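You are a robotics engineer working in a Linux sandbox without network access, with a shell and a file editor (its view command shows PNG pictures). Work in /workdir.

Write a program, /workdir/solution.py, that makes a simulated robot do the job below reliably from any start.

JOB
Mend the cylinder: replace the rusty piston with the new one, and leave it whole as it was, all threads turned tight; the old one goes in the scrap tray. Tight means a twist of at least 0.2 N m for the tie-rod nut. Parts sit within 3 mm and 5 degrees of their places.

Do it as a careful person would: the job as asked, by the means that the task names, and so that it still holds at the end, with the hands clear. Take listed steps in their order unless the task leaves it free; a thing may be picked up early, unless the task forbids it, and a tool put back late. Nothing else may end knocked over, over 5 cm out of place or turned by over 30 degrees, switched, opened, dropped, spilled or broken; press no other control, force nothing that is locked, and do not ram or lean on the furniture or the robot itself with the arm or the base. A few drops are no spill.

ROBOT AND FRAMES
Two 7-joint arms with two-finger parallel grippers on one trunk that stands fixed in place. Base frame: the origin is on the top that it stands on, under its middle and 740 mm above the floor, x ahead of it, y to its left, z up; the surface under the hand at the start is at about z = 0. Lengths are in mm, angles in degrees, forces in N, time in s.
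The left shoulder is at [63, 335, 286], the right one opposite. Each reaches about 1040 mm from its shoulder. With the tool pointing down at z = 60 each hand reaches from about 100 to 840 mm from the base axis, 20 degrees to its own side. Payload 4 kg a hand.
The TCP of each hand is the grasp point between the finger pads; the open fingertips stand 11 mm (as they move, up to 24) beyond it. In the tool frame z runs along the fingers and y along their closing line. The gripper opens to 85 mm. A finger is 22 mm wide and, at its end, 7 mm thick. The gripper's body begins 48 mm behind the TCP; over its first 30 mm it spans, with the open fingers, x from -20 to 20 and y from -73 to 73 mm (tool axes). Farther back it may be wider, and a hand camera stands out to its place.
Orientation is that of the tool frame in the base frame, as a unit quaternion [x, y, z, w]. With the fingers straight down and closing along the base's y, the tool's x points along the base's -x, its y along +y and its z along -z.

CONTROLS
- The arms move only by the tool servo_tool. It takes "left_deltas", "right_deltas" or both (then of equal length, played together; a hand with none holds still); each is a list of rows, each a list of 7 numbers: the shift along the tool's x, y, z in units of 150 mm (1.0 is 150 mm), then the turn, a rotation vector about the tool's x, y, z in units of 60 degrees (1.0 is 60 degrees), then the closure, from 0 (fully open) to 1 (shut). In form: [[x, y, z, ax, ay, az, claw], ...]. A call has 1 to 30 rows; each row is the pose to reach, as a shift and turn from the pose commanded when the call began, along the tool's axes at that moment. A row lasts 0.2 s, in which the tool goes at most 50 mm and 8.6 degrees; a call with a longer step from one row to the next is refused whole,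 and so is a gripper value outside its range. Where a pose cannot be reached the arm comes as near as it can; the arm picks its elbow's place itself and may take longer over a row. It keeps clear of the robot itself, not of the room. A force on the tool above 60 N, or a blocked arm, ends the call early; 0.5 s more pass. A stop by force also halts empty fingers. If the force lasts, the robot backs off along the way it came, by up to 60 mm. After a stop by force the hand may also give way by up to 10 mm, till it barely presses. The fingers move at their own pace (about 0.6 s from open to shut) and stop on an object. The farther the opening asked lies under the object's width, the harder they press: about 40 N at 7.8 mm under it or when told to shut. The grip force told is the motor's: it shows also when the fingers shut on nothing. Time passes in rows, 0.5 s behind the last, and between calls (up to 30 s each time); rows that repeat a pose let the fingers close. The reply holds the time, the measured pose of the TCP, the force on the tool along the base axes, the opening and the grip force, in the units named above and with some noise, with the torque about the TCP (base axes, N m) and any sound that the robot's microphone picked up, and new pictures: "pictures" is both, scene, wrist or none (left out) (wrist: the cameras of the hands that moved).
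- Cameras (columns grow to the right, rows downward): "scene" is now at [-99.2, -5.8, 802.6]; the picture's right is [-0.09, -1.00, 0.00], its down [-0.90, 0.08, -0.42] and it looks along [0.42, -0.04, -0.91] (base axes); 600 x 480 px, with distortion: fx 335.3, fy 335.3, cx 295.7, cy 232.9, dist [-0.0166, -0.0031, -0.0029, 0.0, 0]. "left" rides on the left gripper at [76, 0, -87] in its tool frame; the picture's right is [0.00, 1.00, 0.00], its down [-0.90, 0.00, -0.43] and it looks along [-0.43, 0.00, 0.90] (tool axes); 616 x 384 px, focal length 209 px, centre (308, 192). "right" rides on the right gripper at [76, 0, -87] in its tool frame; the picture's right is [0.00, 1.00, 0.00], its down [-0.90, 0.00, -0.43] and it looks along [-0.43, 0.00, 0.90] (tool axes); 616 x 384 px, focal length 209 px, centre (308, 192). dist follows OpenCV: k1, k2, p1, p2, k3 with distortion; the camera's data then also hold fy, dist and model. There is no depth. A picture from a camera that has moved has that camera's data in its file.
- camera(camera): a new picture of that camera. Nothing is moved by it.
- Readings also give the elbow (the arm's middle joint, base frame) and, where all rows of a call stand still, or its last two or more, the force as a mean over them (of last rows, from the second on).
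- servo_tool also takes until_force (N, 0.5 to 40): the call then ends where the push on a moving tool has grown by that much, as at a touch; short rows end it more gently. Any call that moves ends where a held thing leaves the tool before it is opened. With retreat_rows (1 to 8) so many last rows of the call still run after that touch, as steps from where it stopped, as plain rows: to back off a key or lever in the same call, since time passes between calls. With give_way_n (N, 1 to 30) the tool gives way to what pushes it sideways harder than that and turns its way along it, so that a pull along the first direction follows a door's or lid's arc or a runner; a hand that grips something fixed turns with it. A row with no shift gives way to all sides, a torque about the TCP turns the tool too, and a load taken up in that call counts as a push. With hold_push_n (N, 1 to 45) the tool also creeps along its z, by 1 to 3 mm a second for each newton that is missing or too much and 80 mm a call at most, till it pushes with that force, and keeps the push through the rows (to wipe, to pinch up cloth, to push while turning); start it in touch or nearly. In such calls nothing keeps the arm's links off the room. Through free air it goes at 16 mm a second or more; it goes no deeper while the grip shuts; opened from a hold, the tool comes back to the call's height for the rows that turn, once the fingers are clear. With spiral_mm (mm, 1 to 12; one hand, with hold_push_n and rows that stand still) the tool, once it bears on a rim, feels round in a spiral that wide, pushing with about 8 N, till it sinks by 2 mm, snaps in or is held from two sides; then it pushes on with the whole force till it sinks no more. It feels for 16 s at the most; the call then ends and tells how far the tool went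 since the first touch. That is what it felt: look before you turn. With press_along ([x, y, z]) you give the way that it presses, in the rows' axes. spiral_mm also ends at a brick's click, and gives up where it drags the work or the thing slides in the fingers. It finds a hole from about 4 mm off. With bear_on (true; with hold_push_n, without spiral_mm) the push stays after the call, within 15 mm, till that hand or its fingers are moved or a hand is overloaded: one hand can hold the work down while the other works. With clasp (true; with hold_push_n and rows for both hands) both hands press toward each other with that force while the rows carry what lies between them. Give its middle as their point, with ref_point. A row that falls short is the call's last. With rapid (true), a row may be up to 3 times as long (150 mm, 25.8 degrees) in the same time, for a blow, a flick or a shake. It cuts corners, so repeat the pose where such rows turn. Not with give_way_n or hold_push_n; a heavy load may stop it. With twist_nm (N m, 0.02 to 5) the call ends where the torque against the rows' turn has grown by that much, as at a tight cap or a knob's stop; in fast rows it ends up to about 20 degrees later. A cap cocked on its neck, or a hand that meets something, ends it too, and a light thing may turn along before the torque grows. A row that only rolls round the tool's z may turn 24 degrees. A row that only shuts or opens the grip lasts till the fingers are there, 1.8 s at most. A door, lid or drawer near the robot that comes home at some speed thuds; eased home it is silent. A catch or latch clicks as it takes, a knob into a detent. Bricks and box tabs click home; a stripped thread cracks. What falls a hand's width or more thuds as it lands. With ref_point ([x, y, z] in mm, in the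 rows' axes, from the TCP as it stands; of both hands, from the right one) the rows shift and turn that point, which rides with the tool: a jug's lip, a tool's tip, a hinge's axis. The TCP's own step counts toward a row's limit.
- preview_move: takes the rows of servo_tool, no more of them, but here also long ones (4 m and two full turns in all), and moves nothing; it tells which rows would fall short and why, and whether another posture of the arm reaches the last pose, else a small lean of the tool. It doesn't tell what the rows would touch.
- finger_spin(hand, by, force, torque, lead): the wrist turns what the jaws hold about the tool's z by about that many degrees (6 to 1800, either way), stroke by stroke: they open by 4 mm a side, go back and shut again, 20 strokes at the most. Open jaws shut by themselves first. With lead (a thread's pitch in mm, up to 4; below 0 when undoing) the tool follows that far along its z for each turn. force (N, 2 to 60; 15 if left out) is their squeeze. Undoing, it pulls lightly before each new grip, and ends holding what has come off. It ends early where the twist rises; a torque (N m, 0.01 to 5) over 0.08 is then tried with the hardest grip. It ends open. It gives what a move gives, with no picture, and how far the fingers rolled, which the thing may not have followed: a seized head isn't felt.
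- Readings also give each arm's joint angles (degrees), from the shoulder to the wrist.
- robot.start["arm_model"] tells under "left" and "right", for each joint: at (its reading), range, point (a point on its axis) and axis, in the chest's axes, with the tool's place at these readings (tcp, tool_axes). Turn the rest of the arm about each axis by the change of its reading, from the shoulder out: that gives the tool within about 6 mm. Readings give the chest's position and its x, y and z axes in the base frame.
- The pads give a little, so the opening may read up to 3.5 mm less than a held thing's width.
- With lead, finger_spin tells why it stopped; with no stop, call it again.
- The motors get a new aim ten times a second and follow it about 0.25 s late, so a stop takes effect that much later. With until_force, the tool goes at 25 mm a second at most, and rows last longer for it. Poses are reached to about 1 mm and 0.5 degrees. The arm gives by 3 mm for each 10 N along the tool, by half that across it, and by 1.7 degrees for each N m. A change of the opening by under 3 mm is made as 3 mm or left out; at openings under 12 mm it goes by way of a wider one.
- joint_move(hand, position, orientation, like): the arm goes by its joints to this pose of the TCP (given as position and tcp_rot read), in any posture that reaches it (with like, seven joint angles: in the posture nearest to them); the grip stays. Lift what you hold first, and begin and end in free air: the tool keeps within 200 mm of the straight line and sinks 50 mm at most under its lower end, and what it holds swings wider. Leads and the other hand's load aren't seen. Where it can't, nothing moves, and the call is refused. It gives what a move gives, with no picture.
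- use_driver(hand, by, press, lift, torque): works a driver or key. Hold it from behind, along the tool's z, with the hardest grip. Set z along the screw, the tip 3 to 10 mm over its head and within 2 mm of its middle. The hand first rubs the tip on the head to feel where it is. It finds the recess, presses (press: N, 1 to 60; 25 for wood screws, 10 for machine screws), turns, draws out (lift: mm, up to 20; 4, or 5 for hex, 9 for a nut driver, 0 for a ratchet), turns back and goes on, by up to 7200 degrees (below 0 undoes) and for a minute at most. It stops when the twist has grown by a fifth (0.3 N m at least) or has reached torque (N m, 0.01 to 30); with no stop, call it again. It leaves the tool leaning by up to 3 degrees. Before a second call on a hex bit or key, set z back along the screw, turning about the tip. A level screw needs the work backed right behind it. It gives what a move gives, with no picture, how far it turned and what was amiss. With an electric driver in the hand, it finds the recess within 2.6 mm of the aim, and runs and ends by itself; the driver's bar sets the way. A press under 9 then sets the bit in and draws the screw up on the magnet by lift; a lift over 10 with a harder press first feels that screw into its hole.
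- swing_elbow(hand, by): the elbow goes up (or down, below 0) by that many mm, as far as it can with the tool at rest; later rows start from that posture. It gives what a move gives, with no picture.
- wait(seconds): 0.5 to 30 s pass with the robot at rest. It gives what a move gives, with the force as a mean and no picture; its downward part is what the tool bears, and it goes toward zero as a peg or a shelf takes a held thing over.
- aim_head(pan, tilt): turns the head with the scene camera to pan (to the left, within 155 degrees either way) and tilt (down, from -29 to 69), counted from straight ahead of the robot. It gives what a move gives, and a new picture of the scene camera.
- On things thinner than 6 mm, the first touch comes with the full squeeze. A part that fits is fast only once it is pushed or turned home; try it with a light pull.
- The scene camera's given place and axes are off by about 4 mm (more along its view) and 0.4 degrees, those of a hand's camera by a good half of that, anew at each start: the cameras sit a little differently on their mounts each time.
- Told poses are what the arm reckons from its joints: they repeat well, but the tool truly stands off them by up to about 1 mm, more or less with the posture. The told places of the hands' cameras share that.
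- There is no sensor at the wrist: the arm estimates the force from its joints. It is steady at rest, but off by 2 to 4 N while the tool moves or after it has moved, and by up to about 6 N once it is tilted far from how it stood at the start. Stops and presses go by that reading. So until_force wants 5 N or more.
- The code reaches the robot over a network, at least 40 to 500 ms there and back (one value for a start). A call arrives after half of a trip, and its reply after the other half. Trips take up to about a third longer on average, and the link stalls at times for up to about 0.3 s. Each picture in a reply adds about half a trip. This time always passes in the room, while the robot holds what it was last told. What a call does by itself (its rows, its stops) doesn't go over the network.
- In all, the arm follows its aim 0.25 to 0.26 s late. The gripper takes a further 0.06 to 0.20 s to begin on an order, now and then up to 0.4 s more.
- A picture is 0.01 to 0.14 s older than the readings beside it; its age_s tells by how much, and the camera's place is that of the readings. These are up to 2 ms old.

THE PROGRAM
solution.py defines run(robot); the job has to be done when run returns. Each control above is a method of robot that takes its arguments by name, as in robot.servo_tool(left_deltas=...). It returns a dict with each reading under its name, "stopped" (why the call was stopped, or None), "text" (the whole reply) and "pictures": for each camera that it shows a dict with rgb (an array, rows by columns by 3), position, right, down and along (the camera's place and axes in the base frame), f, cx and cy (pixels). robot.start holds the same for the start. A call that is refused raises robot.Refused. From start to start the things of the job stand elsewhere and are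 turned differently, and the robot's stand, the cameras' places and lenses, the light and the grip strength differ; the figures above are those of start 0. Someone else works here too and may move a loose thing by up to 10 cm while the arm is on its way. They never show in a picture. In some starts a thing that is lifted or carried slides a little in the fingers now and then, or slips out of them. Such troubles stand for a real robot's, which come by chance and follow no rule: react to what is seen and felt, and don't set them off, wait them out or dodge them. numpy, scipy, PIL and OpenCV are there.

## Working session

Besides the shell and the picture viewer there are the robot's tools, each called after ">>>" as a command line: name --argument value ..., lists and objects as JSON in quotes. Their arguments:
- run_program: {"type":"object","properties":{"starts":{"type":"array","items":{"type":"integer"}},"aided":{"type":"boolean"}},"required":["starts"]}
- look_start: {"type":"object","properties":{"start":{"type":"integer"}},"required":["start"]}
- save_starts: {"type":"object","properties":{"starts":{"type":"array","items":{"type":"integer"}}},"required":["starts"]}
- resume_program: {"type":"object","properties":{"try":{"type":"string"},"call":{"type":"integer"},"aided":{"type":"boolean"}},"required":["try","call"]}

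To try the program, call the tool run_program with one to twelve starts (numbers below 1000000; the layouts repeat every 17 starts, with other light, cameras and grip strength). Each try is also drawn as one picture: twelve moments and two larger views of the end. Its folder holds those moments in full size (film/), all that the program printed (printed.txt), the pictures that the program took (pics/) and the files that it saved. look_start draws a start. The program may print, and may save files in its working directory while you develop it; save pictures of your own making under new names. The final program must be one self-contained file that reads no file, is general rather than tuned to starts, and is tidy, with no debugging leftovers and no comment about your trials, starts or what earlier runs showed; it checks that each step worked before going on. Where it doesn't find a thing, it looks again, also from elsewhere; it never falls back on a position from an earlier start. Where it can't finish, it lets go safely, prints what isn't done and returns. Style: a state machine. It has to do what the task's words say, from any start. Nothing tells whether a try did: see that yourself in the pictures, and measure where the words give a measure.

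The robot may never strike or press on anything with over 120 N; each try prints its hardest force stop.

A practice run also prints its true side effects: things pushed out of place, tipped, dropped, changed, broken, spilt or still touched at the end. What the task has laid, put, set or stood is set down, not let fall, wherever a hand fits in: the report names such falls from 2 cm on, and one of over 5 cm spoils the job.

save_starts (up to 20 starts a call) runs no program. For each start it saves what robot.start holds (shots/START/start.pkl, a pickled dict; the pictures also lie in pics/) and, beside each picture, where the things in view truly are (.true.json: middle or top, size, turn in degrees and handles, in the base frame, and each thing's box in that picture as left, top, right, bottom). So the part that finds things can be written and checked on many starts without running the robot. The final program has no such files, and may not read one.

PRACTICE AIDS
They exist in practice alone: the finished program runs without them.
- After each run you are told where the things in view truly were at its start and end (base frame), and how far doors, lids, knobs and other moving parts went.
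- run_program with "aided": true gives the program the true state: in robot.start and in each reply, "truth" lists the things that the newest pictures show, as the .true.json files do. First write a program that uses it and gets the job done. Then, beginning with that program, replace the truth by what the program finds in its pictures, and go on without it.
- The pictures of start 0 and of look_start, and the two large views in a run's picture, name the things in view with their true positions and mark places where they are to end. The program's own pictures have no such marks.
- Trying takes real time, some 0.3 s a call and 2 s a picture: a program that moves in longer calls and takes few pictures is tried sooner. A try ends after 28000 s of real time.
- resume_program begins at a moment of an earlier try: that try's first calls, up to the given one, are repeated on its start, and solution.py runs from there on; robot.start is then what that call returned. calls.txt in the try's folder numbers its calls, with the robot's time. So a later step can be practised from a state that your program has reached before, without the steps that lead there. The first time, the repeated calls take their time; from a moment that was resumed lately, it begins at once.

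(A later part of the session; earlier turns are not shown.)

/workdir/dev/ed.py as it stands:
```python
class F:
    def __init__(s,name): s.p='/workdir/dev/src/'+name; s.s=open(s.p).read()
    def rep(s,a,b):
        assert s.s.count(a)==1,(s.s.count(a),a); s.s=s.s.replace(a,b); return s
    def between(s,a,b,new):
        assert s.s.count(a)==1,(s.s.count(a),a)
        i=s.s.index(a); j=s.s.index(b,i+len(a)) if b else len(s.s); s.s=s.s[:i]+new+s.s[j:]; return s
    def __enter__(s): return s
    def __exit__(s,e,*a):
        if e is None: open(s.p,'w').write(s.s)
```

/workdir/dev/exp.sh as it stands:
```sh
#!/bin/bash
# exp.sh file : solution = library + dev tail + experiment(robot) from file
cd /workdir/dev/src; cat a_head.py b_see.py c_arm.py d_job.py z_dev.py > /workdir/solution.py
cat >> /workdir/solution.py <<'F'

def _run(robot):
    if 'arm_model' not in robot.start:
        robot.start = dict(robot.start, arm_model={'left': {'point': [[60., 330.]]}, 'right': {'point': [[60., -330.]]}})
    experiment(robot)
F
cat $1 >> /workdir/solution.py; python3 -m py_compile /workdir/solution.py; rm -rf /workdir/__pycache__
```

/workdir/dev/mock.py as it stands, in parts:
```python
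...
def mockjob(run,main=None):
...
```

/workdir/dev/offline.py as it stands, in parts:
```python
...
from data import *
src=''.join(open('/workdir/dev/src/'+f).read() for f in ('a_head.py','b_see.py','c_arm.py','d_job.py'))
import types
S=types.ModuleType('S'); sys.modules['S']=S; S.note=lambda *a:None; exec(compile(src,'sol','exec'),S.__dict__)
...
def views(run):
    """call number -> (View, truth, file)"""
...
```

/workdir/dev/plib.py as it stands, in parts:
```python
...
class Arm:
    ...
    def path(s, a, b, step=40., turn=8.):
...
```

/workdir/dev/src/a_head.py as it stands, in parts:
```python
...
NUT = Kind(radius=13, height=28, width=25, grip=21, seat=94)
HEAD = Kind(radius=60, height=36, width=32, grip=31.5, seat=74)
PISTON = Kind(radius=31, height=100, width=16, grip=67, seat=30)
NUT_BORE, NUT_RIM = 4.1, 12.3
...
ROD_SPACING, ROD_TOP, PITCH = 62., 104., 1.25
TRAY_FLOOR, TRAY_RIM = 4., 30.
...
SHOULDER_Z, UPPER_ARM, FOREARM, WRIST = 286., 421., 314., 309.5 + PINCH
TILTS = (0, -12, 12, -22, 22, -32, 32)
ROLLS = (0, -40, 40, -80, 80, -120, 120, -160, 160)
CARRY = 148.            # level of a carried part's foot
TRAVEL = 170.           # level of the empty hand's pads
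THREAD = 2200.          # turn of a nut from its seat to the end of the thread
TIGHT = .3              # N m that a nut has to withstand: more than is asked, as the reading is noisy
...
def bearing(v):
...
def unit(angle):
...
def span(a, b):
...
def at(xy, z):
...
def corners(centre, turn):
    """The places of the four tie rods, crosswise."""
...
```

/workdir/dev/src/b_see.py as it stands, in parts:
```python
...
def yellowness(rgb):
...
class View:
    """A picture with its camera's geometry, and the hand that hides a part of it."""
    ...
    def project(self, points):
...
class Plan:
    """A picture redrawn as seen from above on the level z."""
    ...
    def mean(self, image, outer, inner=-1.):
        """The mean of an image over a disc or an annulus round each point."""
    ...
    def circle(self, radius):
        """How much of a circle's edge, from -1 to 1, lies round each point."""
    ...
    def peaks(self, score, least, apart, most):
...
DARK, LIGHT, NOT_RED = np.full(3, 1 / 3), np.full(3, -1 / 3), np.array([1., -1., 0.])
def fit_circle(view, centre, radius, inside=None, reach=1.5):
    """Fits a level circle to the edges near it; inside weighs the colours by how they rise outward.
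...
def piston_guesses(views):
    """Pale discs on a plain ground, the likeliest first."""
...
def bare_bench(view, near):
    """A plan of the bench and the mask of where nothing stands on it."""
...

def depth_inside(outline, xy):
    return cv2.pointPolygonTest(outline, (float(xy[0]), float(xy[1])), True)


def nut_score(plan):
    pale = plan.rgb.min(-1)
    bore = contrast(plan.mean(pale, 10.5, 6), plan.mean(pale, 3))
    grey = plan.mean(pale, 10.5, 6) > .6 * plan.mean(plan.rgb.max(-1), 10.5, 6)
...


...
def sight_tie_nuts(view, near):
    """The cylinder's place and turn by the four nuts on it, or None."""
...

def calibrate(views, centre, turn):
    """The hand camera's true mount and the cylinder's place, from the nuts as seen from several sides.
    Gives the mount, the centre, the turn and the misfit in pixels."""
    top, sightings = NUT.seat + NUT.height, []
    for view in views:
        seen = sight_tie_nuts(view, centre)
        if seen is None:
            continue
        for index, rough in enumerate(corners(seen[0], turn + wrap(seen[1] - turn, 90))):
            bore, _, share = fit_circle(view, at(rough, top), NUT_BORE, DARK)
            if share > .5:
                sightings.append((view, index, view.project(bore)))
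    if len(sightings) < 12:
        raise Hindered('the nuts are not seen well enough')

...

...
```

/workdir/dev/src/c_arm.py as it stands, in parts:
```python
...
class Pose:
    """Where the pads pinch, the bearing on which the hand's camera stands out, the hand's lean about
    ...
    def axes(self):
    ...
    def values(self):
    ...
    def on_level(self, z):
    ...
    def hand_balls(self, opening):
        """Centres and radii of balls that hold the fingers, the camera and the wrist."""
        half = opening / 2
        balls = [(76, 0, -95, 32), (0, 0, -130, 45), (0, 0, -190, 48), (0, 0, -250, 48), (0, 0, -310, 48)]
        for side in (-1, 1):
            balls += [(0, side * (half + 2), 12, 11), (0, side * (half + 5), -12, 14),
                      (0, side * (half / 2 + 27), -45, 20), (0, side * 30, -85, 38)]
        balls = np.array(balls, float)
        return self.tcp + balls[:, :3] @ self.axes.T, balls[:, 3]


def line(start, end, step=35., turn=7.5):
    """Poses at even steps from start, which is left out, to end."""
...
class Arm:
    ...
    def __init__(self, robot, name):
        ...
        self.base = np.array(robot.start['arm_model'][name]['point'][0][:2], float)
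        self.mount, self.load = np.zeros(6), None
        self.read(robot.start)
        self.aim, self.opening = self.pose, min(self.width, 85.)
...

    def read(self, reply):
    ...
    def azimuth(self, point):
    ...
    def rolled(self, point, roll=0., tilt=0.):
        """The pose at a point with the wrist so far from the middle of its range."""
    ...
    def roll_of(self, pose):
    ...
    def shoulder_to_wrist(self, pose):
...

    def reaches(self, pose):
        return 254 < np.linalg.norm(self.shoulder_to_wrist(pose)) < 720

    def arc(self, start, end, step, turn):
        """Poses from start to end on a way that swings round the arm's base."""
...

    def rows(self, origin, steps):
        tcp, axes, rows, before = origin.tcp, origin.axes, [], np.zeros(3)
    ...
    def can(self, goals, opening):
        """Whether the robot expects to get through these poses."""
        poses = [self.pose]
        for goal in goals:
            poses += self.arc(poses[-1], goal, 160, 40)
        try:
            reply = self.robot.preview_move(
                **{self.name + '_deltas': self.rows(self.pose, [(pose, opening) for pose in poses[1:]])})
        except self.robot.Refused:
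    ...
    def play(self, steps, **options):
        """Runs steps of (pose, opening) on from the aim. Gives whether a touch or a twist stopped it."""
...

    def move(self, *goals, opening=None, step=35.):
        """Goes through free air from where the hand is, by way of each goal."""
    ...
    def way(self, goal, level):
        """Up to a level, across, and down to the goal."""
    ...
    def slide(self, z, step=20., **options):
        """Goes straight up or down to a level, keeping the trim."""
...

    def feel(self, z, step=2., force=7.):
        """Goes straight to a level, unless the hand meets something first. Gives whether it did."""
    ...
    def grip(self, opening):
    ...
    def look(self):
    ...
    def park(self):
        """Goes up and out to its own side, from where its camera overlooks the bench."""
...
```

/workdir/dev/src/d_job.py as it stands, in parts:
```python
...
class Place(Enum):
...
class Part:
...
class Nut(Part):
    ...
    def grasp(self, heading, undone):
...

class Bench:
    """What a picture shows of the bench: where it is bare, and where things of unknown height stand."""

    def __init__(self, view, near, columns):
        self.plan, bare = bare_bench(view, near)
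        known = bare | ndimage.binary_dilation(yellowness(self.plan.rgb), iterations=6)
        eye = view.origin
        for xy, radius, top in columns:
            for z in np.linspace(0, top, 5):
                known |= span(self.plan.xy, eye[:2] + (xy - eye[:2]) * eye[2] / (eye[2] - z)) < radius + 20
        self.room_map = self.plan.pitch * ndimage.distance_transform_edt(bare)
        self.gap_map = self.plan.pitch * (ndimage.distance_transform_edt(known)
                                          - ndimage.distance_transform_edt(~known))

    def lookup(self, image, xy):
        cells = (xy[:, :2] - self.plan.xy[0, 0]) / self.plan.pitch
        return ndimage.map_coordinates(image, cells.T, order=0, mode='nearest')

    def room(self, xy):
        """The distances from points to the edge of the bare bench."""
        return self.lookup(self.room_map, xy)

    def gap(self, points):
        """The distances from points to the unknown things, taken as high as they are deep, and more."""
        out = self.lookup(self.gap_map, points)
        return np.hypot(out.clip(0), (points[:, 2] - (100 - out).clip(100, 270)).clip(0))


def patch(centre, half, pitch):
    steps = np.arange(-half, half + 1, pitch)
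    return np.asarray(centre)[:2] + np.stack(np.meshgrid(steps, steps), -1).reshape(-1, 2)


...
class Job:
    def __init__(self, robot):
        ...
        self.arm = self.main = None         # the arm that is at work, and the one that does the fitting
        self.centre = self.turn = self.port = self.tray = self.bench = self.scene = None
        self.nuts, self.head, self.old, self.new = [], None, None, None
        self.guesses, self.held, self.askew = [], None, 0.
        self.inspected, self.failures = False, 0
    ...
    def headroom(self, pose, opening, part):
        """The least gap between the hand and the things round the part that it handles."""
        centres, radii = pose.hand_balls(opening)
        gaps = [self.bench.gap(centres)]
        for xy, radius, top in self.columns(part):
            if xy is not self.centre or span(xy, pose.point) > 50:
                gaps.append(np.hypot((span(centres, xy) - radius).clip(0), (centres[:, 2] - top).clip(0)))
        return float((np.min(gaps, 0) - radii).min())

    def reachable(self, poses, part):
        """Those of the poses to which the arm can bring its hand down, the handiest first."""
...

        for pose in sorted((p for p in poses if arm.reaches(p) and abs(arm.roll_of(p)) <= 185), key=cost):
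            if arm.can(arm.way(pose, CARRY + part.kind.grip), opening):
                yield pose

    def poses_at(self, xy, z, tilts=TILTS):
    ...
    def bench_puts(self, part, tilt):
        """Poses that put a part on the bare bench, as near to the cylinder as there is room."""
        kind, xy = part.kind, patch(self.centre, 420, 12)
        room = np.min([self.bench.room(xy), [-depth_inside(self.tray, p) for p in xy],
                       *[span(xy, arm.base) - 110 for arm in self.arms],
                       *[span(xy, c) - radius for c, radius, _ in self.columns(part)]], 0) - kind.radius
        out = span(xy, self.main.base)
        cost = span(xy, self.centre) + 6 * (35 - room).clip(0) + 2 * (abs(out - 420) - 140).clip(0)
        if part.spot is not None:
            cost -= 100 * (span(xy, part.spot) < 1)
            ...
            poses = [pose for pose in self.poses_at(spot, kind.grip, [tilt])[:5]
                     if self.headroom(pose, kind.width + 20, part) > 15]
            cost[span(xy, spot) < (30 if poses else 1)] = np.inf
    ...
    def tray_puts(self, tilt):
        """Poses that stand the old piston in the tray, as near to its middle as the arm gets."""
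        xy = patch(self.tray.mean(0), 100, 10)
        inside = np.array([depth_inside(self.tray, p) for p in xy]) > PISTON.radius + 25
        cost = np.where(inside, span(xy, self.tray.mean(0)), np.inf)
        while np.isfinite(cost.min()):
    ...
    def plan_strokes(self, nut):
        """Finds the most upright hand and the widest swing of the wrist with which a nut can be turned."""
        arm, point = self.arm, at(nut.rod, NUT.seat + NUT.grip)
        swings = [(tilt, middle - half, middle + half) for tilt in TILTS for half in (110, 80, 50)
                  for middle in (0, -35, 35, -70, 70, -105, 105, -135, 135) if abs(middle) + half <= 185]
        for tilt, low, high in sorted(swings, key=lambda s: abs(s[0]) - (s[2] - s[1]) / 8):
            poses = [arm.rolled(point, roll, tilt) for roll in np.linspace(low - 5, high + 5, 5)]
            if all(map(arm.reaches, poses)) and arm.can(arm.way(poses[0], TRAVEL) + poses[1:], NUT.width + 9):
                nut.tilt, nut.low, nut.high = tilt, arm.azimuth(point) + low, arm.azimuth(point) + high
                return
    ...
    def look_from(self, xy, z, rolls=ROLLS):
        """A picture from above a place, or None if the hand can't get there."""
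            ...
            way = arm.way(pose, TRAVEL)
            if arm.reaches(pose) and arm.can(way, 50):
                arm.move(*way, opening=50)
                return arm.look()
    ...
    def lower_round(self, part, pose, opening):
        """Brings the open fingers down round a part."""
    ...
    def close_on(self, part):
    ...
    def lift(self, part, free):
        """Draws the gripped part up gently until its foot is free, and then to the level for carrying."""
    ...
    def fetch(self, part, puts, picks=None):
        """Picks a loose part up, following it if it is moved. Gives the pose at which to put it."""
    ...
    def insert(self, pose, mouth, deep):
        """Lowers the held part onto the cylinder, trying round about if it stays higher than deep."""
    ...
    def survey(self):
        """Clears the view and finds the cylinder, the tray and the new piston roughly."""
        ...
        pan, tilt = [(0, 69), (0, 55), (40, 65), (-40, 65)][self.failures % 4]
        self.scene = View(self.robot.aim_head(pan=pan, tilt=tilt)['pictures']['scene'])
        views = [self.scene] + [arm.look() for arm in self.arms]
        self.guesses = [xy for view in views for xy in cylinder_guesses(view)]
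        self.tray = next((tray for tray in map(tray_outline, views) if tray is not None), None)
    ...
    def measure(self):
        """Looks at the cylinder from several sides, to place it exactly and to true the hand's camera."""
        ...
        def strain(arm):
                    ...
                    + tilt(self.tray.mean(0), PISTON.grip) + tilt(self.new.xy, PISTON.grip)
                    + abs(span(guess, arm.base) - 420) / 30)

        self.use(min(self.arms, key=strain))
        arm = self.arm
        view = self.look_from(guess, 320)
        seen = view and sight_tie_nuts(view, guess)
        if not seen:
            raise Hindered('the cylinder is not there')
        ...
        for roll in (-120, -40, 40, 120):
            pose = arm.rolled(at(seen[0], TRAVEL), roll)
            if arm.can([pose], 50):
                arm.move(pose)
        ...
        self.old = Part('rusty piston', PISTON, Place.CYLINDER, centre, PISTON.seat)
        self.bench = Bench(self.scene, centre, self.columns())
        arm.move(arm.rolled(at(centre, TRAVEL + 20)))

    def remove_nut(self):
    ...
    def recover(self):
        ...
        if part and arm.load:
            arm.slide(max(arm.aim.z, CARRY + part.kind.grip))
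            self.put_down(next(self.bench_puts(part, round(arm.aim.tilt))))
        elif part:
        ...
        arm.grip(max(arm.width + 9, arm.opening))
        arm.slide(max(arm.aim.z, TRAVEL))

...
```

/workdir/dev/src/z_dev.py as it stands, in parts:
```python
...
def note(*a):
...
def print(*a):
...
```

```bash
cd /workdir; python3 - <<'E'
import sys; sys.path.insert(0,'dev')
from ed import F
with F('a_head.py') as f:
    f.rep("TILTS = (0, -12,", "MAST = [((-30., 0.), 70., 100.), ((-40., 0.), 25., 800.)]     # as columns of (place, radius, top)\nLEEWAY = 12.            # between a hand and the rest of the robot\nTILTS = (0, -12,")
with F('c_arm.py') as f:
    f.rep("""        balls = [(76, 0, -95, 32), (0, 0, -130, 45), (0, 0, -190, 48), (0, 0, -250, 48), (0, 0, -310, 48)]
        for side in (-1, 1):
            balls += [(0, side * (half + 2), 12, 11), (0, side * (half + 5), -12, 14),
                      (0, side * (half / 2 + 27), -45, 20), (0, side * 30, -85, 38)]
        balls = np.array(balls, float)
        return self.tcp + balls[:, :3] @ self.axes.T, balls[:, 3]
""","""        balls = [(76, 0, -95, 25), (51, 0, -120, 46), (0, 0, -92, 56), *[(0, 0, -z, 48) for z in range(140, 330, 45)]]
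        for side in (-1, 1):
            balls += [(0, side * (half + 2), 13, 11), (0, side * (half + 5), -12, 14),
                      (0, side * (half / 2 + 27), -45, 22)]
        balls = np.array(balls, float)
        return self.tcp + balls[:, :3] @ self.axes.T, balls[:, 3]

    def gaps(self, opening, columns):
        \"\"\"The distances from the hand to upright columns of (place, radius, top).\"\"\"
        centres, radii = self.hand_balls(opening)
        return np.array([(np.hypot((span(centres, xy) - radius).clip(0), (centres[:, 2] - top).clip(0)) - radii).min()
                         for xy, radius, top in columns])
""")
    f.rep("""        self.mount, self.load = np.zeros(6), None
""","""        other = self.base * (1, -1)
        self.body = [(self.base, 60., 310.), (other, 60., 310.), (other, 42., 700.), *MAST]
        self.mount, self.load = np.zeros(6), None
""")
    f.between("    def reaches(self, pose):","    def arc(", '''    def reaches(self, pose, opening=45.):
        return (254 < np.linalg.norm(self.shoulder_to_wrist(pose)) < 720
                and pose.gaps(opening, self.body).min() > LEEWAY)

    def skirted(self, pose, opening, leeway=LEEWAY):
        """The pose, moved sideways until the hand is clear of the rest of the robot."""
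        for _ in range(8):
            gaps = pose.gaps(opening, self.body)
            if gaps.min() > leeway - .5:
                break
            away = unit(bearing(pose.point[:2] - self.body[gaps.argmin()][0]))
            pose = replace(pose, point=pose.point + at(away * (leeway - gaps.min()), 0))
        return pose

''')
    f.between("    def arc(","    def rows(", '''    def arc(self, start, end, opening, step, turn):
        """Poses from start to end on a way that swings round the arm's base and skirts the robot."""
        def polar(pose):
            return np.array([span(pose.point, self.base), self.azimuth(pose.point), *pose.values[2:]])

        a, b = polar(start), polar(end)
        out, swing, rise = (b - a)[:3]
        length = np.linalg.norm([out, np.radians(swing) * max(a[0], b[0]), rise])
        count = int(max(1, np.ceil(length / step), np.ceil(np.linalg.norm((b - a)[3:]) / turn)))
        poses = [Pose(at(self.base + radius * unit(azimuth), z), *angles)
                 for radius, azimuth, z, *angles in np.linspace(a, b, count + 1)[1:-1]]
        if span(start.point, end.point) > 20 or abs(b[3] - a[3]) > 20:
            poses = [self.skirted(pose, opening) for pose in poses]
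        return [pose for before, after in zip([start] + poses, poses + [end])
                for pose in line(before, after, 1.3 * step, 1.01 * turn)]

''')
    f.rep("self.arc(poses[-1], goal, 160, 40)","self.arc(poses[-1], goal, opening, 160, 40)")
    f.rep("""        poses = [self.pose]
        for goal in goals:
            if np.abs(goal.values - poses[-1].values).max() > 1 or goal is goals[-1]:
                poses += self.arc(poses[-1], goal, step, 7.5) + [goal] * (goal is not goals[-1])
        self.play([(pose, opening or self.opening) for pose in poses[1:]])
""","""        poses, opening = [self.pose], opening or self.opening
        for goal in goals:
            if np.abs(goal.values - poses[-1].values).max() > 1 or goal is goals[-1]:
                poses += self.arc(poses[-1], goal, opening, 35, 7.5) + [goal] * (goal is not goals[-1])
        self.play([(pose, opening) for pose in poses[1:]])
""")
    f.rep("def move(self, *goals, opening=None, step=35.):","def move(self, *goals, opening=None):")
    f.rep("""    def feel(self, z,""",'''    def rise(self, z):
        """Goes up to a level, giving the rest of the robot more room if that is in the way."""
        try:
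            self.slide(max(z, self.aim.z))
        except Hindered:
            aside = self.skirted(self.pose, self.width, 2 * LEEWAY)
            self.move(aside, aside.on_level(max(z, aside.z)))

    def feel(self, z,''')
with F('b_see.py') as f:
    f.between("def calibrate(","    if len(sightings)", '''def calibrate(views, centre, turn):
    """The hand camera's true mount and the cylinder's place, from the nuts as seen from several sides.
    Gives the mount, the centre, the turn and the misfit in pixels."""
    top, sightings = NUT.seat + NUT.height, []
    for view in views:
        plan = Plan(view, centre, top, 70)
        score = plan.circle(NUT_BORE).clip(0) + plan.circle(NUT_RIM).clip(0)
        score = sum(ndimage.shift(score, -c / plan.pitch, order=1) for c in corners((0, 0), turn))
        for _, middle in plan.peaks(score * (span(plan.xy, centre) < 9), 1., 1, 1):
            for index, rough in enumerate(corners(middle, turn)):
                bore, size, share = fit_circle(view, at(rough, top), NUT_BORE, DARK)
                if share > .6 and abs(size - NUT_BORE) < .8:
                    sightings.append((view, index, view.project(bore)))
''')
    f.rep("if len(sightings) < 12:","if len(sightings) < 9:")
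with F('d_job.py') as f:
    f.between("class Bench:","def patch(", '''class Bench:
    """What a picture shows of the bench: where it is bare, and where unknown things stand."""

    def __init__(self, view, near, columns):
        self.eye, (self.plan, bare) = view.origin, bare_bench(view, near)
        known = bare | ndimage.binary_dilation(yellowness(self.plan.rgb), iterations=6)
        for xy, radius, top in columns:
            for z in np.linspace(0, top, 5):
                known |= span(self.plan.xy, self.behind(at(xy, z))) < radius + 20
        self.room_map, self.gap_map = (self.plan.pitch * ndimage.distance_transform_edt(m) for m in (bare, known))

    def behind(self, points):
        """The places on the bench that points hide from the camera."""
        z = np.minimum(points[..., 2:], .7 * self.eye[2])
        return self.eye[:2] + (points[..., :2] - self.eye[:2]) * self.eye[2] / (self.eye[2] - z)

    def lookup(self, image, xy):
        cells = (xy[:, :2] - self.plan.xy[0, 0]) / self.plan.pitch
        return ndimage.map_coordinates(image, cells.T, order=0, mode='nearest')

    def room(self, xy):
        """The distances from points to the edge of the bare bench."""
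        return self.lookup(self.room_map, xy)

    def gap(self, points):
        """How near points can be to unknown things, which stand on the bench and hide what is behind them."""
        z = points[:, 2]
        return np.max([self.lookup(self.gap_map, points), z - TALLEST,
                       self.lookup(self.gap_map, self.behind(points)) * .85 * (1 - z / self.eye[2])], 0)


''')
    f.between("        centres, radii = pose.hand_balls(opening)\n        gaps","    def reachable", '''        centres, radii = pose.hand_balls(opening)
        columns = [c for c in self.columns(part) if c[0] is not self.centre or span(c[0], pose.point) > 50]
        return min([(self.bench.gap(centres) - radii).min(), *pose.gaps(opening, columns)])

''')
    f.rep("""        for pose in sorted((p for p in poses if arm.reaches(p) and abs(arm.roll_of(p)) <= 185), key=cost):
            if arm.can(arm.way(pose, CARRY + part.kind.grip), opening):
                yield pose
""","""        top = CARRY + part.kind.grip
        for pose in sorted((p for p in poses if arm.reaches_down(p, top, opening)), key=cost):
            if arm.can(arm.way(pose, top), opening):
                yield pose
""")
    f.rep("for half in (110, 80, 50)","for half in (110, 80, 60, 40)")
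    f.rep("""            poses = [arm.rolled(point, roll, tilt) for roll in np.linspace(low - 5, high + 5, 5)]
            if all(map(arm.reaches, poses)) and arm.can(arm.way(poses[0], TRAVEL) + poses[1:], NUT.width + 9):
""","""            poses = [arm.rolled(point, roll, tilt) for roll in np.linspace(low, high, 12)]
            if (all(arm.reaches_down(pose, TRAVEL, NUT.width + 9) for pose in poses)
                    and arm.can(arm.way(poses[0], TRAVEL) + poses[1:], NUT.width + 9)):
""")
    f.rep("""            if arm.reaches(pose) and arm.can(way, 50):
                arm.move(*way, opening=50)""","""            if arm.reaches(pose, WIDE) and arm.can(way, WIDE):
                arm.move(*way, opening=WIDE)""")
    f.rep("""            pose = arm.rolled(at(seen[0], TRAVEL), roll)
            if arm.can([pose], 50):""","""            pose = arm.skirted(arm.rolled(at(seen[0], TRAVEL), roll), WIDE)
            if arm.can([pose], WIDE):""")
    f.rep("""                    + abs(span(guess, arm.base) - 420) / 30)
""","""                    + abs(span(guess, arm.base) - 420) / 30 + 300 * arm.glare)
""")
    f.rep("""        self.guesses = [xy for view""","""        for arm, view in zip(self.arms, views[1:]):
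            arm.glare = (np.min(view.picture['rgb'], -1) > 235).mean()
        self.guesses = [xy for view""")
    f.rep("        arm.move(arm.rolled(at(centre, TRAVEL + 20)))\n","")
    f.rep("""            arm.slide(max(arm.aim.z, CARRY + part.kind.grip))
""","""            arm.rise(CARRY + part.kind.grip)
""")
    f.rep("arm.slide(max(arm.aim.z, TRAVEL))","arm.rise(TRAVEL)")
with F('c_arm.py') as f:
    f.rep("self.mount, self.load = np.zeros(6), None","self.mount, self.glare, self.load = np.zeros(6), 0., None")
    f.rep("""    def skirted(""",'''    def reaches_down(self, pose, top, opening):
        """Whether the hand can come straight down to a pose from a level."""
        return abs(self.roll_of(pose)) <= 185 and all(self.reaches(pose.on_level(z), opening)
                                                      for z in np.linspace(pose.z, top, 3))

    def skirted(''')
with F('a_head.py') as f:
    f.rep("THREAD = ","WIDE = 66.              # opening with which the hand's camera looks round\nTALLEST = 280.          # of the things on the bench\nTHREAD = ")
E
python3 - <<'E'
exec(open('/workdir/dev/mock.py').read())
import glob
for run in sorted(glob.glob('runs/019_*')):
    j=mockjob(run)
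    if j.new is None: print(run,'no new'); continue
    j.arm=j.main=j.arms[int(j.centre[1]>0)]; j.bench=S.Bench(j.scene,j.centre,j.columns()); t=time.time()
    j.head.spot=j.plan(j.head,lambda p:j.bench_puts(j.head,p.tilt))[1].point[:2]; o=[]
    for nut in j.nuts:
        j.plan_strokes(nut)
        p=next(j.bench_puts(nut,nut.tilt),None); nut.place,nut.xy,nut.foot=S.Place.BENCH,p.point[:2],0; o.append((int(S.span(p.point,j.centre)),nut.tilt,int(nut.high-nut.low)))
    try: pk=j.plan(j.new,lambda g:j.reachable(j.poses_at(j.centre,97,[g.tilt]),j.new))[0].tilt
    except S.OutOfReach: pk=None
    print(run[-2:],j.centre,int(S.span(j.head.spot,j.centre)),o,pk,round(time.time()-t,1))
E
```

```text
68 [ 254. -111.] 178 [(140, 0, 220), (207, 0, 220), (136, 0, 220), (136, 0, 220)] 0 0.3
69 [ 254. -161.] 169 [(136, 0, 220), (139, 0, 220), (153, 0, 220), (436, 0, 220)] 12 0.5
70 [146. 211.] 186 [(139, 0, 160), (139, 0, 160), (213, -22, 80), (264, 0, 220)] -22 0.2
71 [254.  39.] 187 [(140, 0, 220), (136, 0, 220), (144, 0, 220), (156, 0, 220)] 0 0.1
73 [ 254. -161.] 169 [(140, 0, 220), (168, 0, 220), (254, 0, 220), (198, 0, 220)] 0 0.2Traceback (most recent call last):
  File "<stdin>", line 10, in <module>
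AttributeError: 'NoneType' object has no attribute 'point'
```

```bash
cd /workdir; cat > /tmp/map.py <<'E'
exec(open('/workdir/dev/mock.py').read())
j=mockjob(sys.argv[1]); j.arm=j.main=j.arms[int(j.centre[1]>0)]; j.bench=S.Bench(j.scene,j.centre,j.columns())
j.head.spot=j.plan(j.head,lambda p:j.bench_puts(j.head,p.tilt))[1].point[:2]; print(j.head.spot,j.new.xy,j.centre)
xy=S.patch((230,0),420,12); n=int(np.sqrt(len(xy))); room=j.bench.room(xy)
def ch(q,r):
    if r<=0: return '#'
    if r<=23: return '-'
    if min(S.span(q,c)-rad for c,rad,_ in j.columns())<23: return 'c'
    P=j.poses_at(q,21,[0])[:5]; R=[p for p in P if j.arm.reaches_down(p,169,45)]
    if not R: return 'r'
    if max((j.bench.gap(p.hand_balls(45)[0])-p.hand_balls(45)[1]).min() for p in R)<15: return 'u'
    return '.' if max(j.headroom(p,45,j.nuts[0]) for p in R)>15 else 'k'
M=np.array([ch(q,r) for q,r in zip(xy,room)]).reshape(n,n).T
for r in range(n-18,10,-2): print('%4d'%(230-420+12*r),''.join(M[r,::-1]))
E
python3 /tmp/map.py runs/019_start74; python3 /tmp/map.py runs/019_start69
```

```text
[ 48. 135.] [ 108. -124.] [204.  39.]
 446 #######################################################################
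 422 #######################################################################
 398 -###-#-#####----####-#---########-################---##--#------#---###
 374 ----rr-------uuuu---u--uu-------------------------uu------------###----
 350 rrrrrrrrrrruuuuuuuuuuuuuuuuuuuuuuuuuuuuuuuuuuuuuuuu--####-uu--#####--uu
 326 ---------------------uuuuuu---uuuu--uuuuuuuuuuuuuuu-#####--u--#####-uuu
 302 --##################--uuuu--##----##--kkkk....uuuu--#####--rr-------uuu
 278 --###################--uuc--#########--kk......uuuu--##---rrrrrrrrrrrrr
 254 -####################--u--#############--kk.....uurrr--rrrrrrrrrrrrrrrr
 230 -####################--c--#############---k.....rrrrrrrrrrrrrrrrrrrrrrr
 206 -####################--c--#############---kkkkrrrrrrrrrrrrrrrrrrrrrrrr-
 182 #####################-uc--##############--kkk--rrrrrrrrrrrrrrrrrrrrr---
 158 ####################--uu--##############------#--rrrrrrrrrrrrrrrr----##
 134 ####################--ccc--###-####--#-----######--rrrrrrrr-------#####
 110 ###############------ccccccc---c----------########--rrrrrr--#--########
  86 ##############---cccccccccccccc--######----######--rrrrrr--############
  62 ##############--rcccccccccccccc--#########--------rrrrrr--#############
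  38 #############--rrccccccccccccc--##########-rrrrrrrrrrrr----############
  14 ----#########--rrcccccccccccc---##########--rrrrrrrrrrrr---###########-
 -10 rrrr---------rrrruccccccccccc--###########--rrrrrrrrrrrrrrr-----------r
 -34 rrrrrrrrrrrrrrruuuuuucccccccrr--#########--rrrrrrrrrrrrrrrrrrrrrrrrrrrr
 -58 rrrrrrrrrrrruuuuuuuuuuuuurrrrr--##########--rrrrrrrrrrrrrrrrrrrrrrrrrrr
[  86. -137.] [ 242. -327.] [ 254. -161.]
 446 --------#--------------#--------###################################---#
 422 -uuuuuu--uuuuuuuuuu------uuuuuuuu--------------------------------------
 398 --uuuuuuuuuuuuuuuu--------uuuuuuuuuuuuuuuuuuuuuuuuuuuuuuuurrrrrrrr---##
 374 -uuuuuuuuuu....uu--######----------uuuuuuuuuu------------uurrrrrrr--###
 350 --uuuu..........--################---uukkkkk---#########-..krrrrrr---##
 326 --uuuu..........--##################---kk-----#########--kkkkrrrrrrr---
 302 --uurrrrrrrr...--####################--k--##############-kkkk--------rr
 278 --rrrrrrrrrrrrr--###################--uk--##############--c---#####--rr
 254 -rrrrrrrrrrrrr--####################--uu--##############-c--######--rrr
 230 -rrrrrrrrrrrrr--###################---uu--##############---###-###--rrr
 206 -rrrrrrrrrrrrr---##################--uuu--##############----#####--rrr-
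 182 --rrrrrrrrrrrrrrr---------########--uuuuu---#------------kk------rr---#
 158 ------rrrrrrrrrrrrrrrrrrrr-----#---uuuuuuucccccccccccckkrrrrrrrrr---###
 134 -----#-------rrrrrrrrrrrrrrruuuuuuuuuuuuccccccccccccccrrrrrrr----######
 110 ###-#######----rrrrrrrrrrrrruuu----------cccccccccccccrrrr--#-#########
  86 #############--rrrrrrrrrrrrrrur-########--cccccccccccccrr---###########
  62 #############--rrrrrrrrrrrrrrr--#########--cccccccccccrrr--############
  38 #############--rrrrrrrrrrrrrrr--#########--cccccccccccrrr--############
  14 ----#######---rrrrrrrrrrrrrrrr--#########-ccccccccccurrrrr--#######----
 -10 -rrr--------rrrrrrrrrrrrrrrrrr--#########--rrruuuuuuuurrrrr-----#--rrrr
 -34 --------------------------------#########------------------------------
 -58 #######################################################################
```

```bash
cd /workdir; python3 - <<'E'
import sys; sys.path.insert(0,'dev')
from ed import F
with F('d_job.py') as f:
    f.between("class Bench:","def patch(", '''class Survey:
    """What a picture shows of the bench: where it is bare, and where unknown things stand."""

    def __init__(self, view, near, columns, tray):
        self.eye, (self.plan, bare) = view.origin, bare_bench(view, near)
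        known = bare | (depth_inside(self.behind(at(tray, TRAY_RIM / 2)), self.plan.xy) > -30)
        for xy, radius, top in columns:
            for z in np.linspace(0, top, 5):
                known |= span(self.plan.xy, self.behind(at(xy, z))) < radius + 20
        self.room_map, self.gap_map = (self.plan.pitch * ndimage.distance_transform_edt(m) for m in (bare, known))

    def behind(self, points):
        """The places on the bench that points hide from the camera."""
        z = np.minimum(points[..., 2:], .7 * self.eye[2])
        return self.eye[:2] + (points[..., :2] - self.eye[:2]) * self.eye[2] / (self.eye[2] - z)

    def lookup(self, image, xy):
        cells = (xy[:, :2] - self.plan.xy[0, 0]) / self.plan.pitch
        return ndimage.map_coordinates(image, cells.T, order=0)

    def room(self, xy):
        """The distances from points to the edge of the bare bench."""
        return self.lookup(self.room_map, xy)

    def gap(self, points):
        """How near points can be to unknown things, which stand on the bench and hide what is behind them."""
        z = points[:, 2]
        slant = np.cos(np.arctan2(span(points, self.eye), self.eye[2] - z)).clip(0)
        return np.max([self.lookup(self.gap_map, points), z - TALLEST,
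                       self.lookup(self.gap_map, self.behind(points)) * slant * (1 - z / self.eye[2])], 0)


''')
    f.rep("""        return min([(self.bench.gap(centres) - radii).min(), *pose.gaps(opening, columns)])
""","""        unknown = np.max([survey.gap(centres) for survey in self.surveys], 0)
        rim = np.hypot(depth_inside(self.tray, centres), (centres[:, 2] - TRAY_RIM).clip(0))
        return min([(np.minimum(unknown, rim) - radii).min(), *pose.gaps(opening, columns)])
""")
    f.rep("""        room = np.min([self.bench.room(xy), [-depth_inside(self.tray, p) for p in xy],
                       *[span(xy, arm.base) - 110 for arm in self.arms],
""","""        room = np.min([np.max([survey.room(xy) for survey in self.surveys], 0), -depth_inside(self.tray, xy),
""")
    f.rep("kind.width + 20, part) > 15]","kind.width + 20, part) > 10]")
    f.rep("""        inside = np.array([depth_inside(self.tray, p) for p in xy]) > PISTON.radius + 25
""","""        inside = depth_inside(self.tray, xy) > PISTON.radius + 25
""")
    f.rep("self.tray = self.bench = self.scene = None","self.tray = None")
    f.rep("self.guesses, self.held, self.askew = [], None, 0.","self.guesses, self.overviews, self.surveys, self.held, self.askew = [], [], [], None, 0.")
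    f.rep("""        self.scene = View(self.robot.aim_head(pan=pan, tilt=tilt)['pictures']['scene'])
        views = [self.scene] + [arm.look() for arm in self.arms]
""","""        scene = View(self.robot.aim_head(pan=pan, tilt=tilt)['pictures']['scene'])
        views = self.overviews = [scene] + [arm.look() for arm in self.arms]
""")
    f.rep("""        self.bench = Bench(self.scene, centre, self.columns())
""","""        self.surveys = [Survey(view, centre, self.columns(), self.tray) for view in self.overviews + [overview]]
""")
    f.rep("""        view = self.look_from(guess, 320)
        seen = view and sight_tie_nuts(view, guess)
""","""        overview = self.look_from(guess, 320)
        seen = overview and sight_tie_nuts(overview, guess)
""")
with F('b_see.py') as f:
    f.between("def depth_inside(","def nut_score",'''def depth_inside(box, xy):
    """How far points lie inside a rectangle with these corners; below 0 outside it."""
    sides = np.diff(box[:3], axis=0)
    lengths = np.linalg.norm(sides, axis=1)
    inside = lengths / 2 - abs((xy[..., :2] - box.mean(0)) @ sides.T / lengths)
    return inside.min(-1).clip(0) - np.linalg.norm(inside.clip(None, 0), axis=-1)


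''')
E
cat >> dev/mock.py <<'E'
def mocked(run):
    j=mockjob(run); V=views(run); ks=sorted(V)
    j.overviews=[view(V[k]) for k in ks[:4]]
    if j.new is None:
        j.new=S.Part('new piston',S.PISTON,S.Place.BENCH,S.piston_guesses(j.overviews[:3])[0],0.)
    j.arm=j.main=j.arms[int('right' in V[ks[3]][0])]
    j.surveys=[S.Survey(v,j.centre,j.columns(),j.tray) for v in j.overviews]
    return j
E
cat > /tmp/room.py <<'E'
exec(open('/workdir/dev/mock.py').read())
import glob
for run in sorted(glob.glob('runs/01[349]_*')):
    try: j=mocked(run)
    except Exception as e: print(run,repr(e)); continue
    t=time.time()
    j.head.spot=j.plan(j.head,lambda p:j.bench_puts(j.head,p.tilt))[1].point[:2]; o=[]
    for nut in j.nuts: j.plan_strokes(nut)
    for k in range(9):
        nut=j.nuts[k] if k<4 else S.Nut('nut',S.NUT,S.Place.CYLINDER,j.centre,94)
        if k>=4: j.nuts.append(nut)
        p=next(j.bench_puts(nut,nut.tilt),None)
        if p is None: break
        nut.place,nut.xy,nut.foot=S.Place.BENCH,p.point[:2],0; o.append(int(S.span(p.point,j.centre)))
    try: pk=j.plan(j.new,lambda g:j.reachable(j.poses_at(j.centre,97,[g.tilt]),j.new))[0].tilt
    except S.OutOfReach: pk=None
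    try: tt=j.plan(j.old,lambda g:j.tray_puts(g.tilt))[0].tilt
    except S.OutOfReach: tt=None
    print(run[-2:],'L',int(run[-2:])%17,j.main.name[0],j.centre,j.head.spot,o,[n.tilt for n in j.nuts[:4] if n.tilt],pk,tt)
E
python3 /tmp/room.py
```

```text
runs/013_start34 FileNotFoundError(2, 'No such file or directory')
runs/013_start35 FileNotFoundError(2, 'No such file or directory')
runs/013_start36 FileNotFoundError(2, 'No such file or directory')
runs/013_start37 FileNotFoundError(2, 'No such file or directory')
runs/013_start38 FileNotFoundError(2, 'No such file or directory')
runs/013_start39 FileNotFoundError(2, 'No such file or directory')
runs/013_start40 FileNotFoundError(2, 'No such file or directory')
runs/013_start41 FileNotFoundError(2, 'No such file or directory')
runs/013_start42 FileNotFoundError(2, 'No such file or directory')
runs/014_start43 FileNotFoundError(2, 'No such file or directory')
runs/014_start44 FileNotFoundError(2, 'No such file or directory')
runs/014_start45 FileNotFoundError(2, 'No such file or directory')
runs/014_start46 FileNotFoundError(2, 'No such file or directory')
runs/014_start47 FileNotFoundError(2, 'No such file or directory')
runs/014_start48 FileNotFoundError(2, 'No such file or directory')
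runs/014_start49 FileNotFoundError(2, 'No such file or directory')
runs/014_start50 FileNotFoundError(2, 'No such file or directory')
68 L 0 l [ 254. -111.] [  74. -159.] [139, 136, 144, 150, 203, 139, 136, 196, 253] [] 0 0
69 L 1 l [ 254. -161.] [  62. -161.] [139, 136, 134, 187, 132, 134, 183, 134, 273] [] 12 0
70 L 2 r [146. 211.] [326. 163.] [139, 139, 136, 204, 134, 264, 144, 314, 266] [-22] 22 0
71 L 3 r [254.  39.] [122. 171.] [139, 140, 140, 144, 144, 178, 207, 136, 144] [] 0 12
73 L 5 l [ 254. -161.] [  62. -161.] [140, 136, 199, 180, 239, 134, 139, 295, 308] [] 0 0
74 L 6 r [204.  39.] [ 48. 135.] [139, 139, 140, 187, 129, 193, 195, 249] [] -12 0
75 L 7 r [ 254. -111.] [374.  21.] [139, 139, 144, 144, 230, 136, 296, 284, 348] [] 0 0
76 L 8 l [ 254. -161.] [  62. -161.] [139, 144, 195, 216, 129, 136, 134, 273, 139] [] 12 0
77 L 9 l [ 254. -211.] [  74. -163.] [139, 132, 216, 282, 295, 351, 356, 144, 419] [] 0 0
78 L 10 l [254. -11.] [ 266. -191.] [139, 139, 139, 140, 146, 134, 187, 129, 213] [] -12 0
79 L 11 l [ 254. -111.] [158.  33.] [140, 144, 140, 216, 180, 136, 216, 285, 360] [] -12 -12
80 L 12 l [254. -11.] [ 122. -155.] [139, 136, 136, 134, 232, 268, 410, 264, 305] [] 0 0
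```

```bash
cd /workdir; python3 - <<'E'
import sys; sys.path.insert(0,'dev')
from ed import F
with F('d_job.py') as f:
    f.rep("""        out = span(xy, self.main.base)
        cost = span(xy, self.centre) + 6 * (35 - room).clip(0) + 2 * (abs(out - 420) - 140).clip(0)
""","""        cramped = sum((220 - span(xy, post)).clip(0) for post, _, _ in self.main.body[1:]) / 2
        cost = (span(xy, self.centre) + 6 * (35 - room).clip(0) + cramped
                + 2 * (abs(span(xy, self.main.base) - 440) - 140).clip(0))
""")
E
cat > /tmp/e2.py <<'E'

def experiment(robot):
    rng = np.random.default_rng(int(abs(robot.start['left_position'][0] * 1000 + robot.start['pictures']['left']['rgb'].sum())))
    job = Job(robot)
    known = {}

    def truth_near(kind, xy):
        for z in (260, 330):
            job.look_from(job.arm.skirted(job.arm.rolled(at(xy, z)), 66).point, z)
            T = robot.camera(camera=job.arm.name)['truth']
            name = {NUT: 'nut', HEAD: 'head', PISTON: kind.name[:3]}[kind.kind]
            T = [t for t in T if name in t['name'] and not (kind.kind is NUT and (span(t['centre'], corners(job.centre, job.turn)).min() < 3 and 107 < t['centre'][2] < 109
                 or any(span(t['centre'], k) < 3 for k in known.values())))]
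            if T:
                return min(T, key=lambda t: span(t['centre'], xy))

    def drop(pose, place=None):
        arm, part = job.arm, job.held
        goal = pose.on_level(CARRY + part.kind.grip)
        arm.aim = arm.pose
        poses = arm.arc(arm.pose, goal, arm.opening, 35, 7.5)
        k = rng.integers(0, len(poses))
        arm.load = None
        try:
            arm.play([(p, arm.opening if i < k else part.kind.width + 15) for i, p in enumerate(poses)] + [(goal, part.kind.width + 15)] * 6)
        except Dropped:
            pass
        xy = poses[min(k + 2, len(poses) - 1)].point[:2]
        t = truth_near(part, xy)
        note('DROP', part.name, 'from cyl', int(span(xy, job.centre)), 'ran', t and int(span(t['centre'], xy)), t and t['centre'], t and t.get('tilt'))
        job.held, part.place, part.foot = None, Place.BENCH, 0.
        part.xy = np.array(t['centre'][:2], float) if t else xy
        known[id(part)] = part.xy

    job.put_down = drop
    job.survey(); job.measure()
    for _ in range(4):
        job.remove_nut()
    def piston():
        drop(job.fetch(job.new, lambda g: job.reachable(job.poses_at(job.centre, 97, [g.tilt]), job.new)))
    def old():
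        pick, put = job.plan(job.old, lambda grasp: job.tray_puts(grasp.tilt))
        job.lower_round(job.old, pick, 36); job.close_on(job.old); job.lift(job.old, ROD_TOP + 4); drop(put)
    for step in (job.remove_head, old, piston):
        try:
            step()
        except (Hindered, Dropped) as e:
            note('ERR', e); job.arm.grip(60); job.arm.rise(200)
    for part in job.parts:
        for z in (220, 150 if part.kind is NUT else 190):
            try:
                job.look_from(part.xy + rng.normal(0, 25 if z > 200 else 5, 2), z + 40 * (span(part.xy, job.centre) < 110 and z < 200), rolls=[rng.uniform(-120, 120), 0, -60, 60])
            except Hindered as e:
                note('ERR', e)
    job.arm.park(); robot.camera(camera='scene')
E
dev/exp.sh /tmp/e2.py
```

```text
(no output)
```

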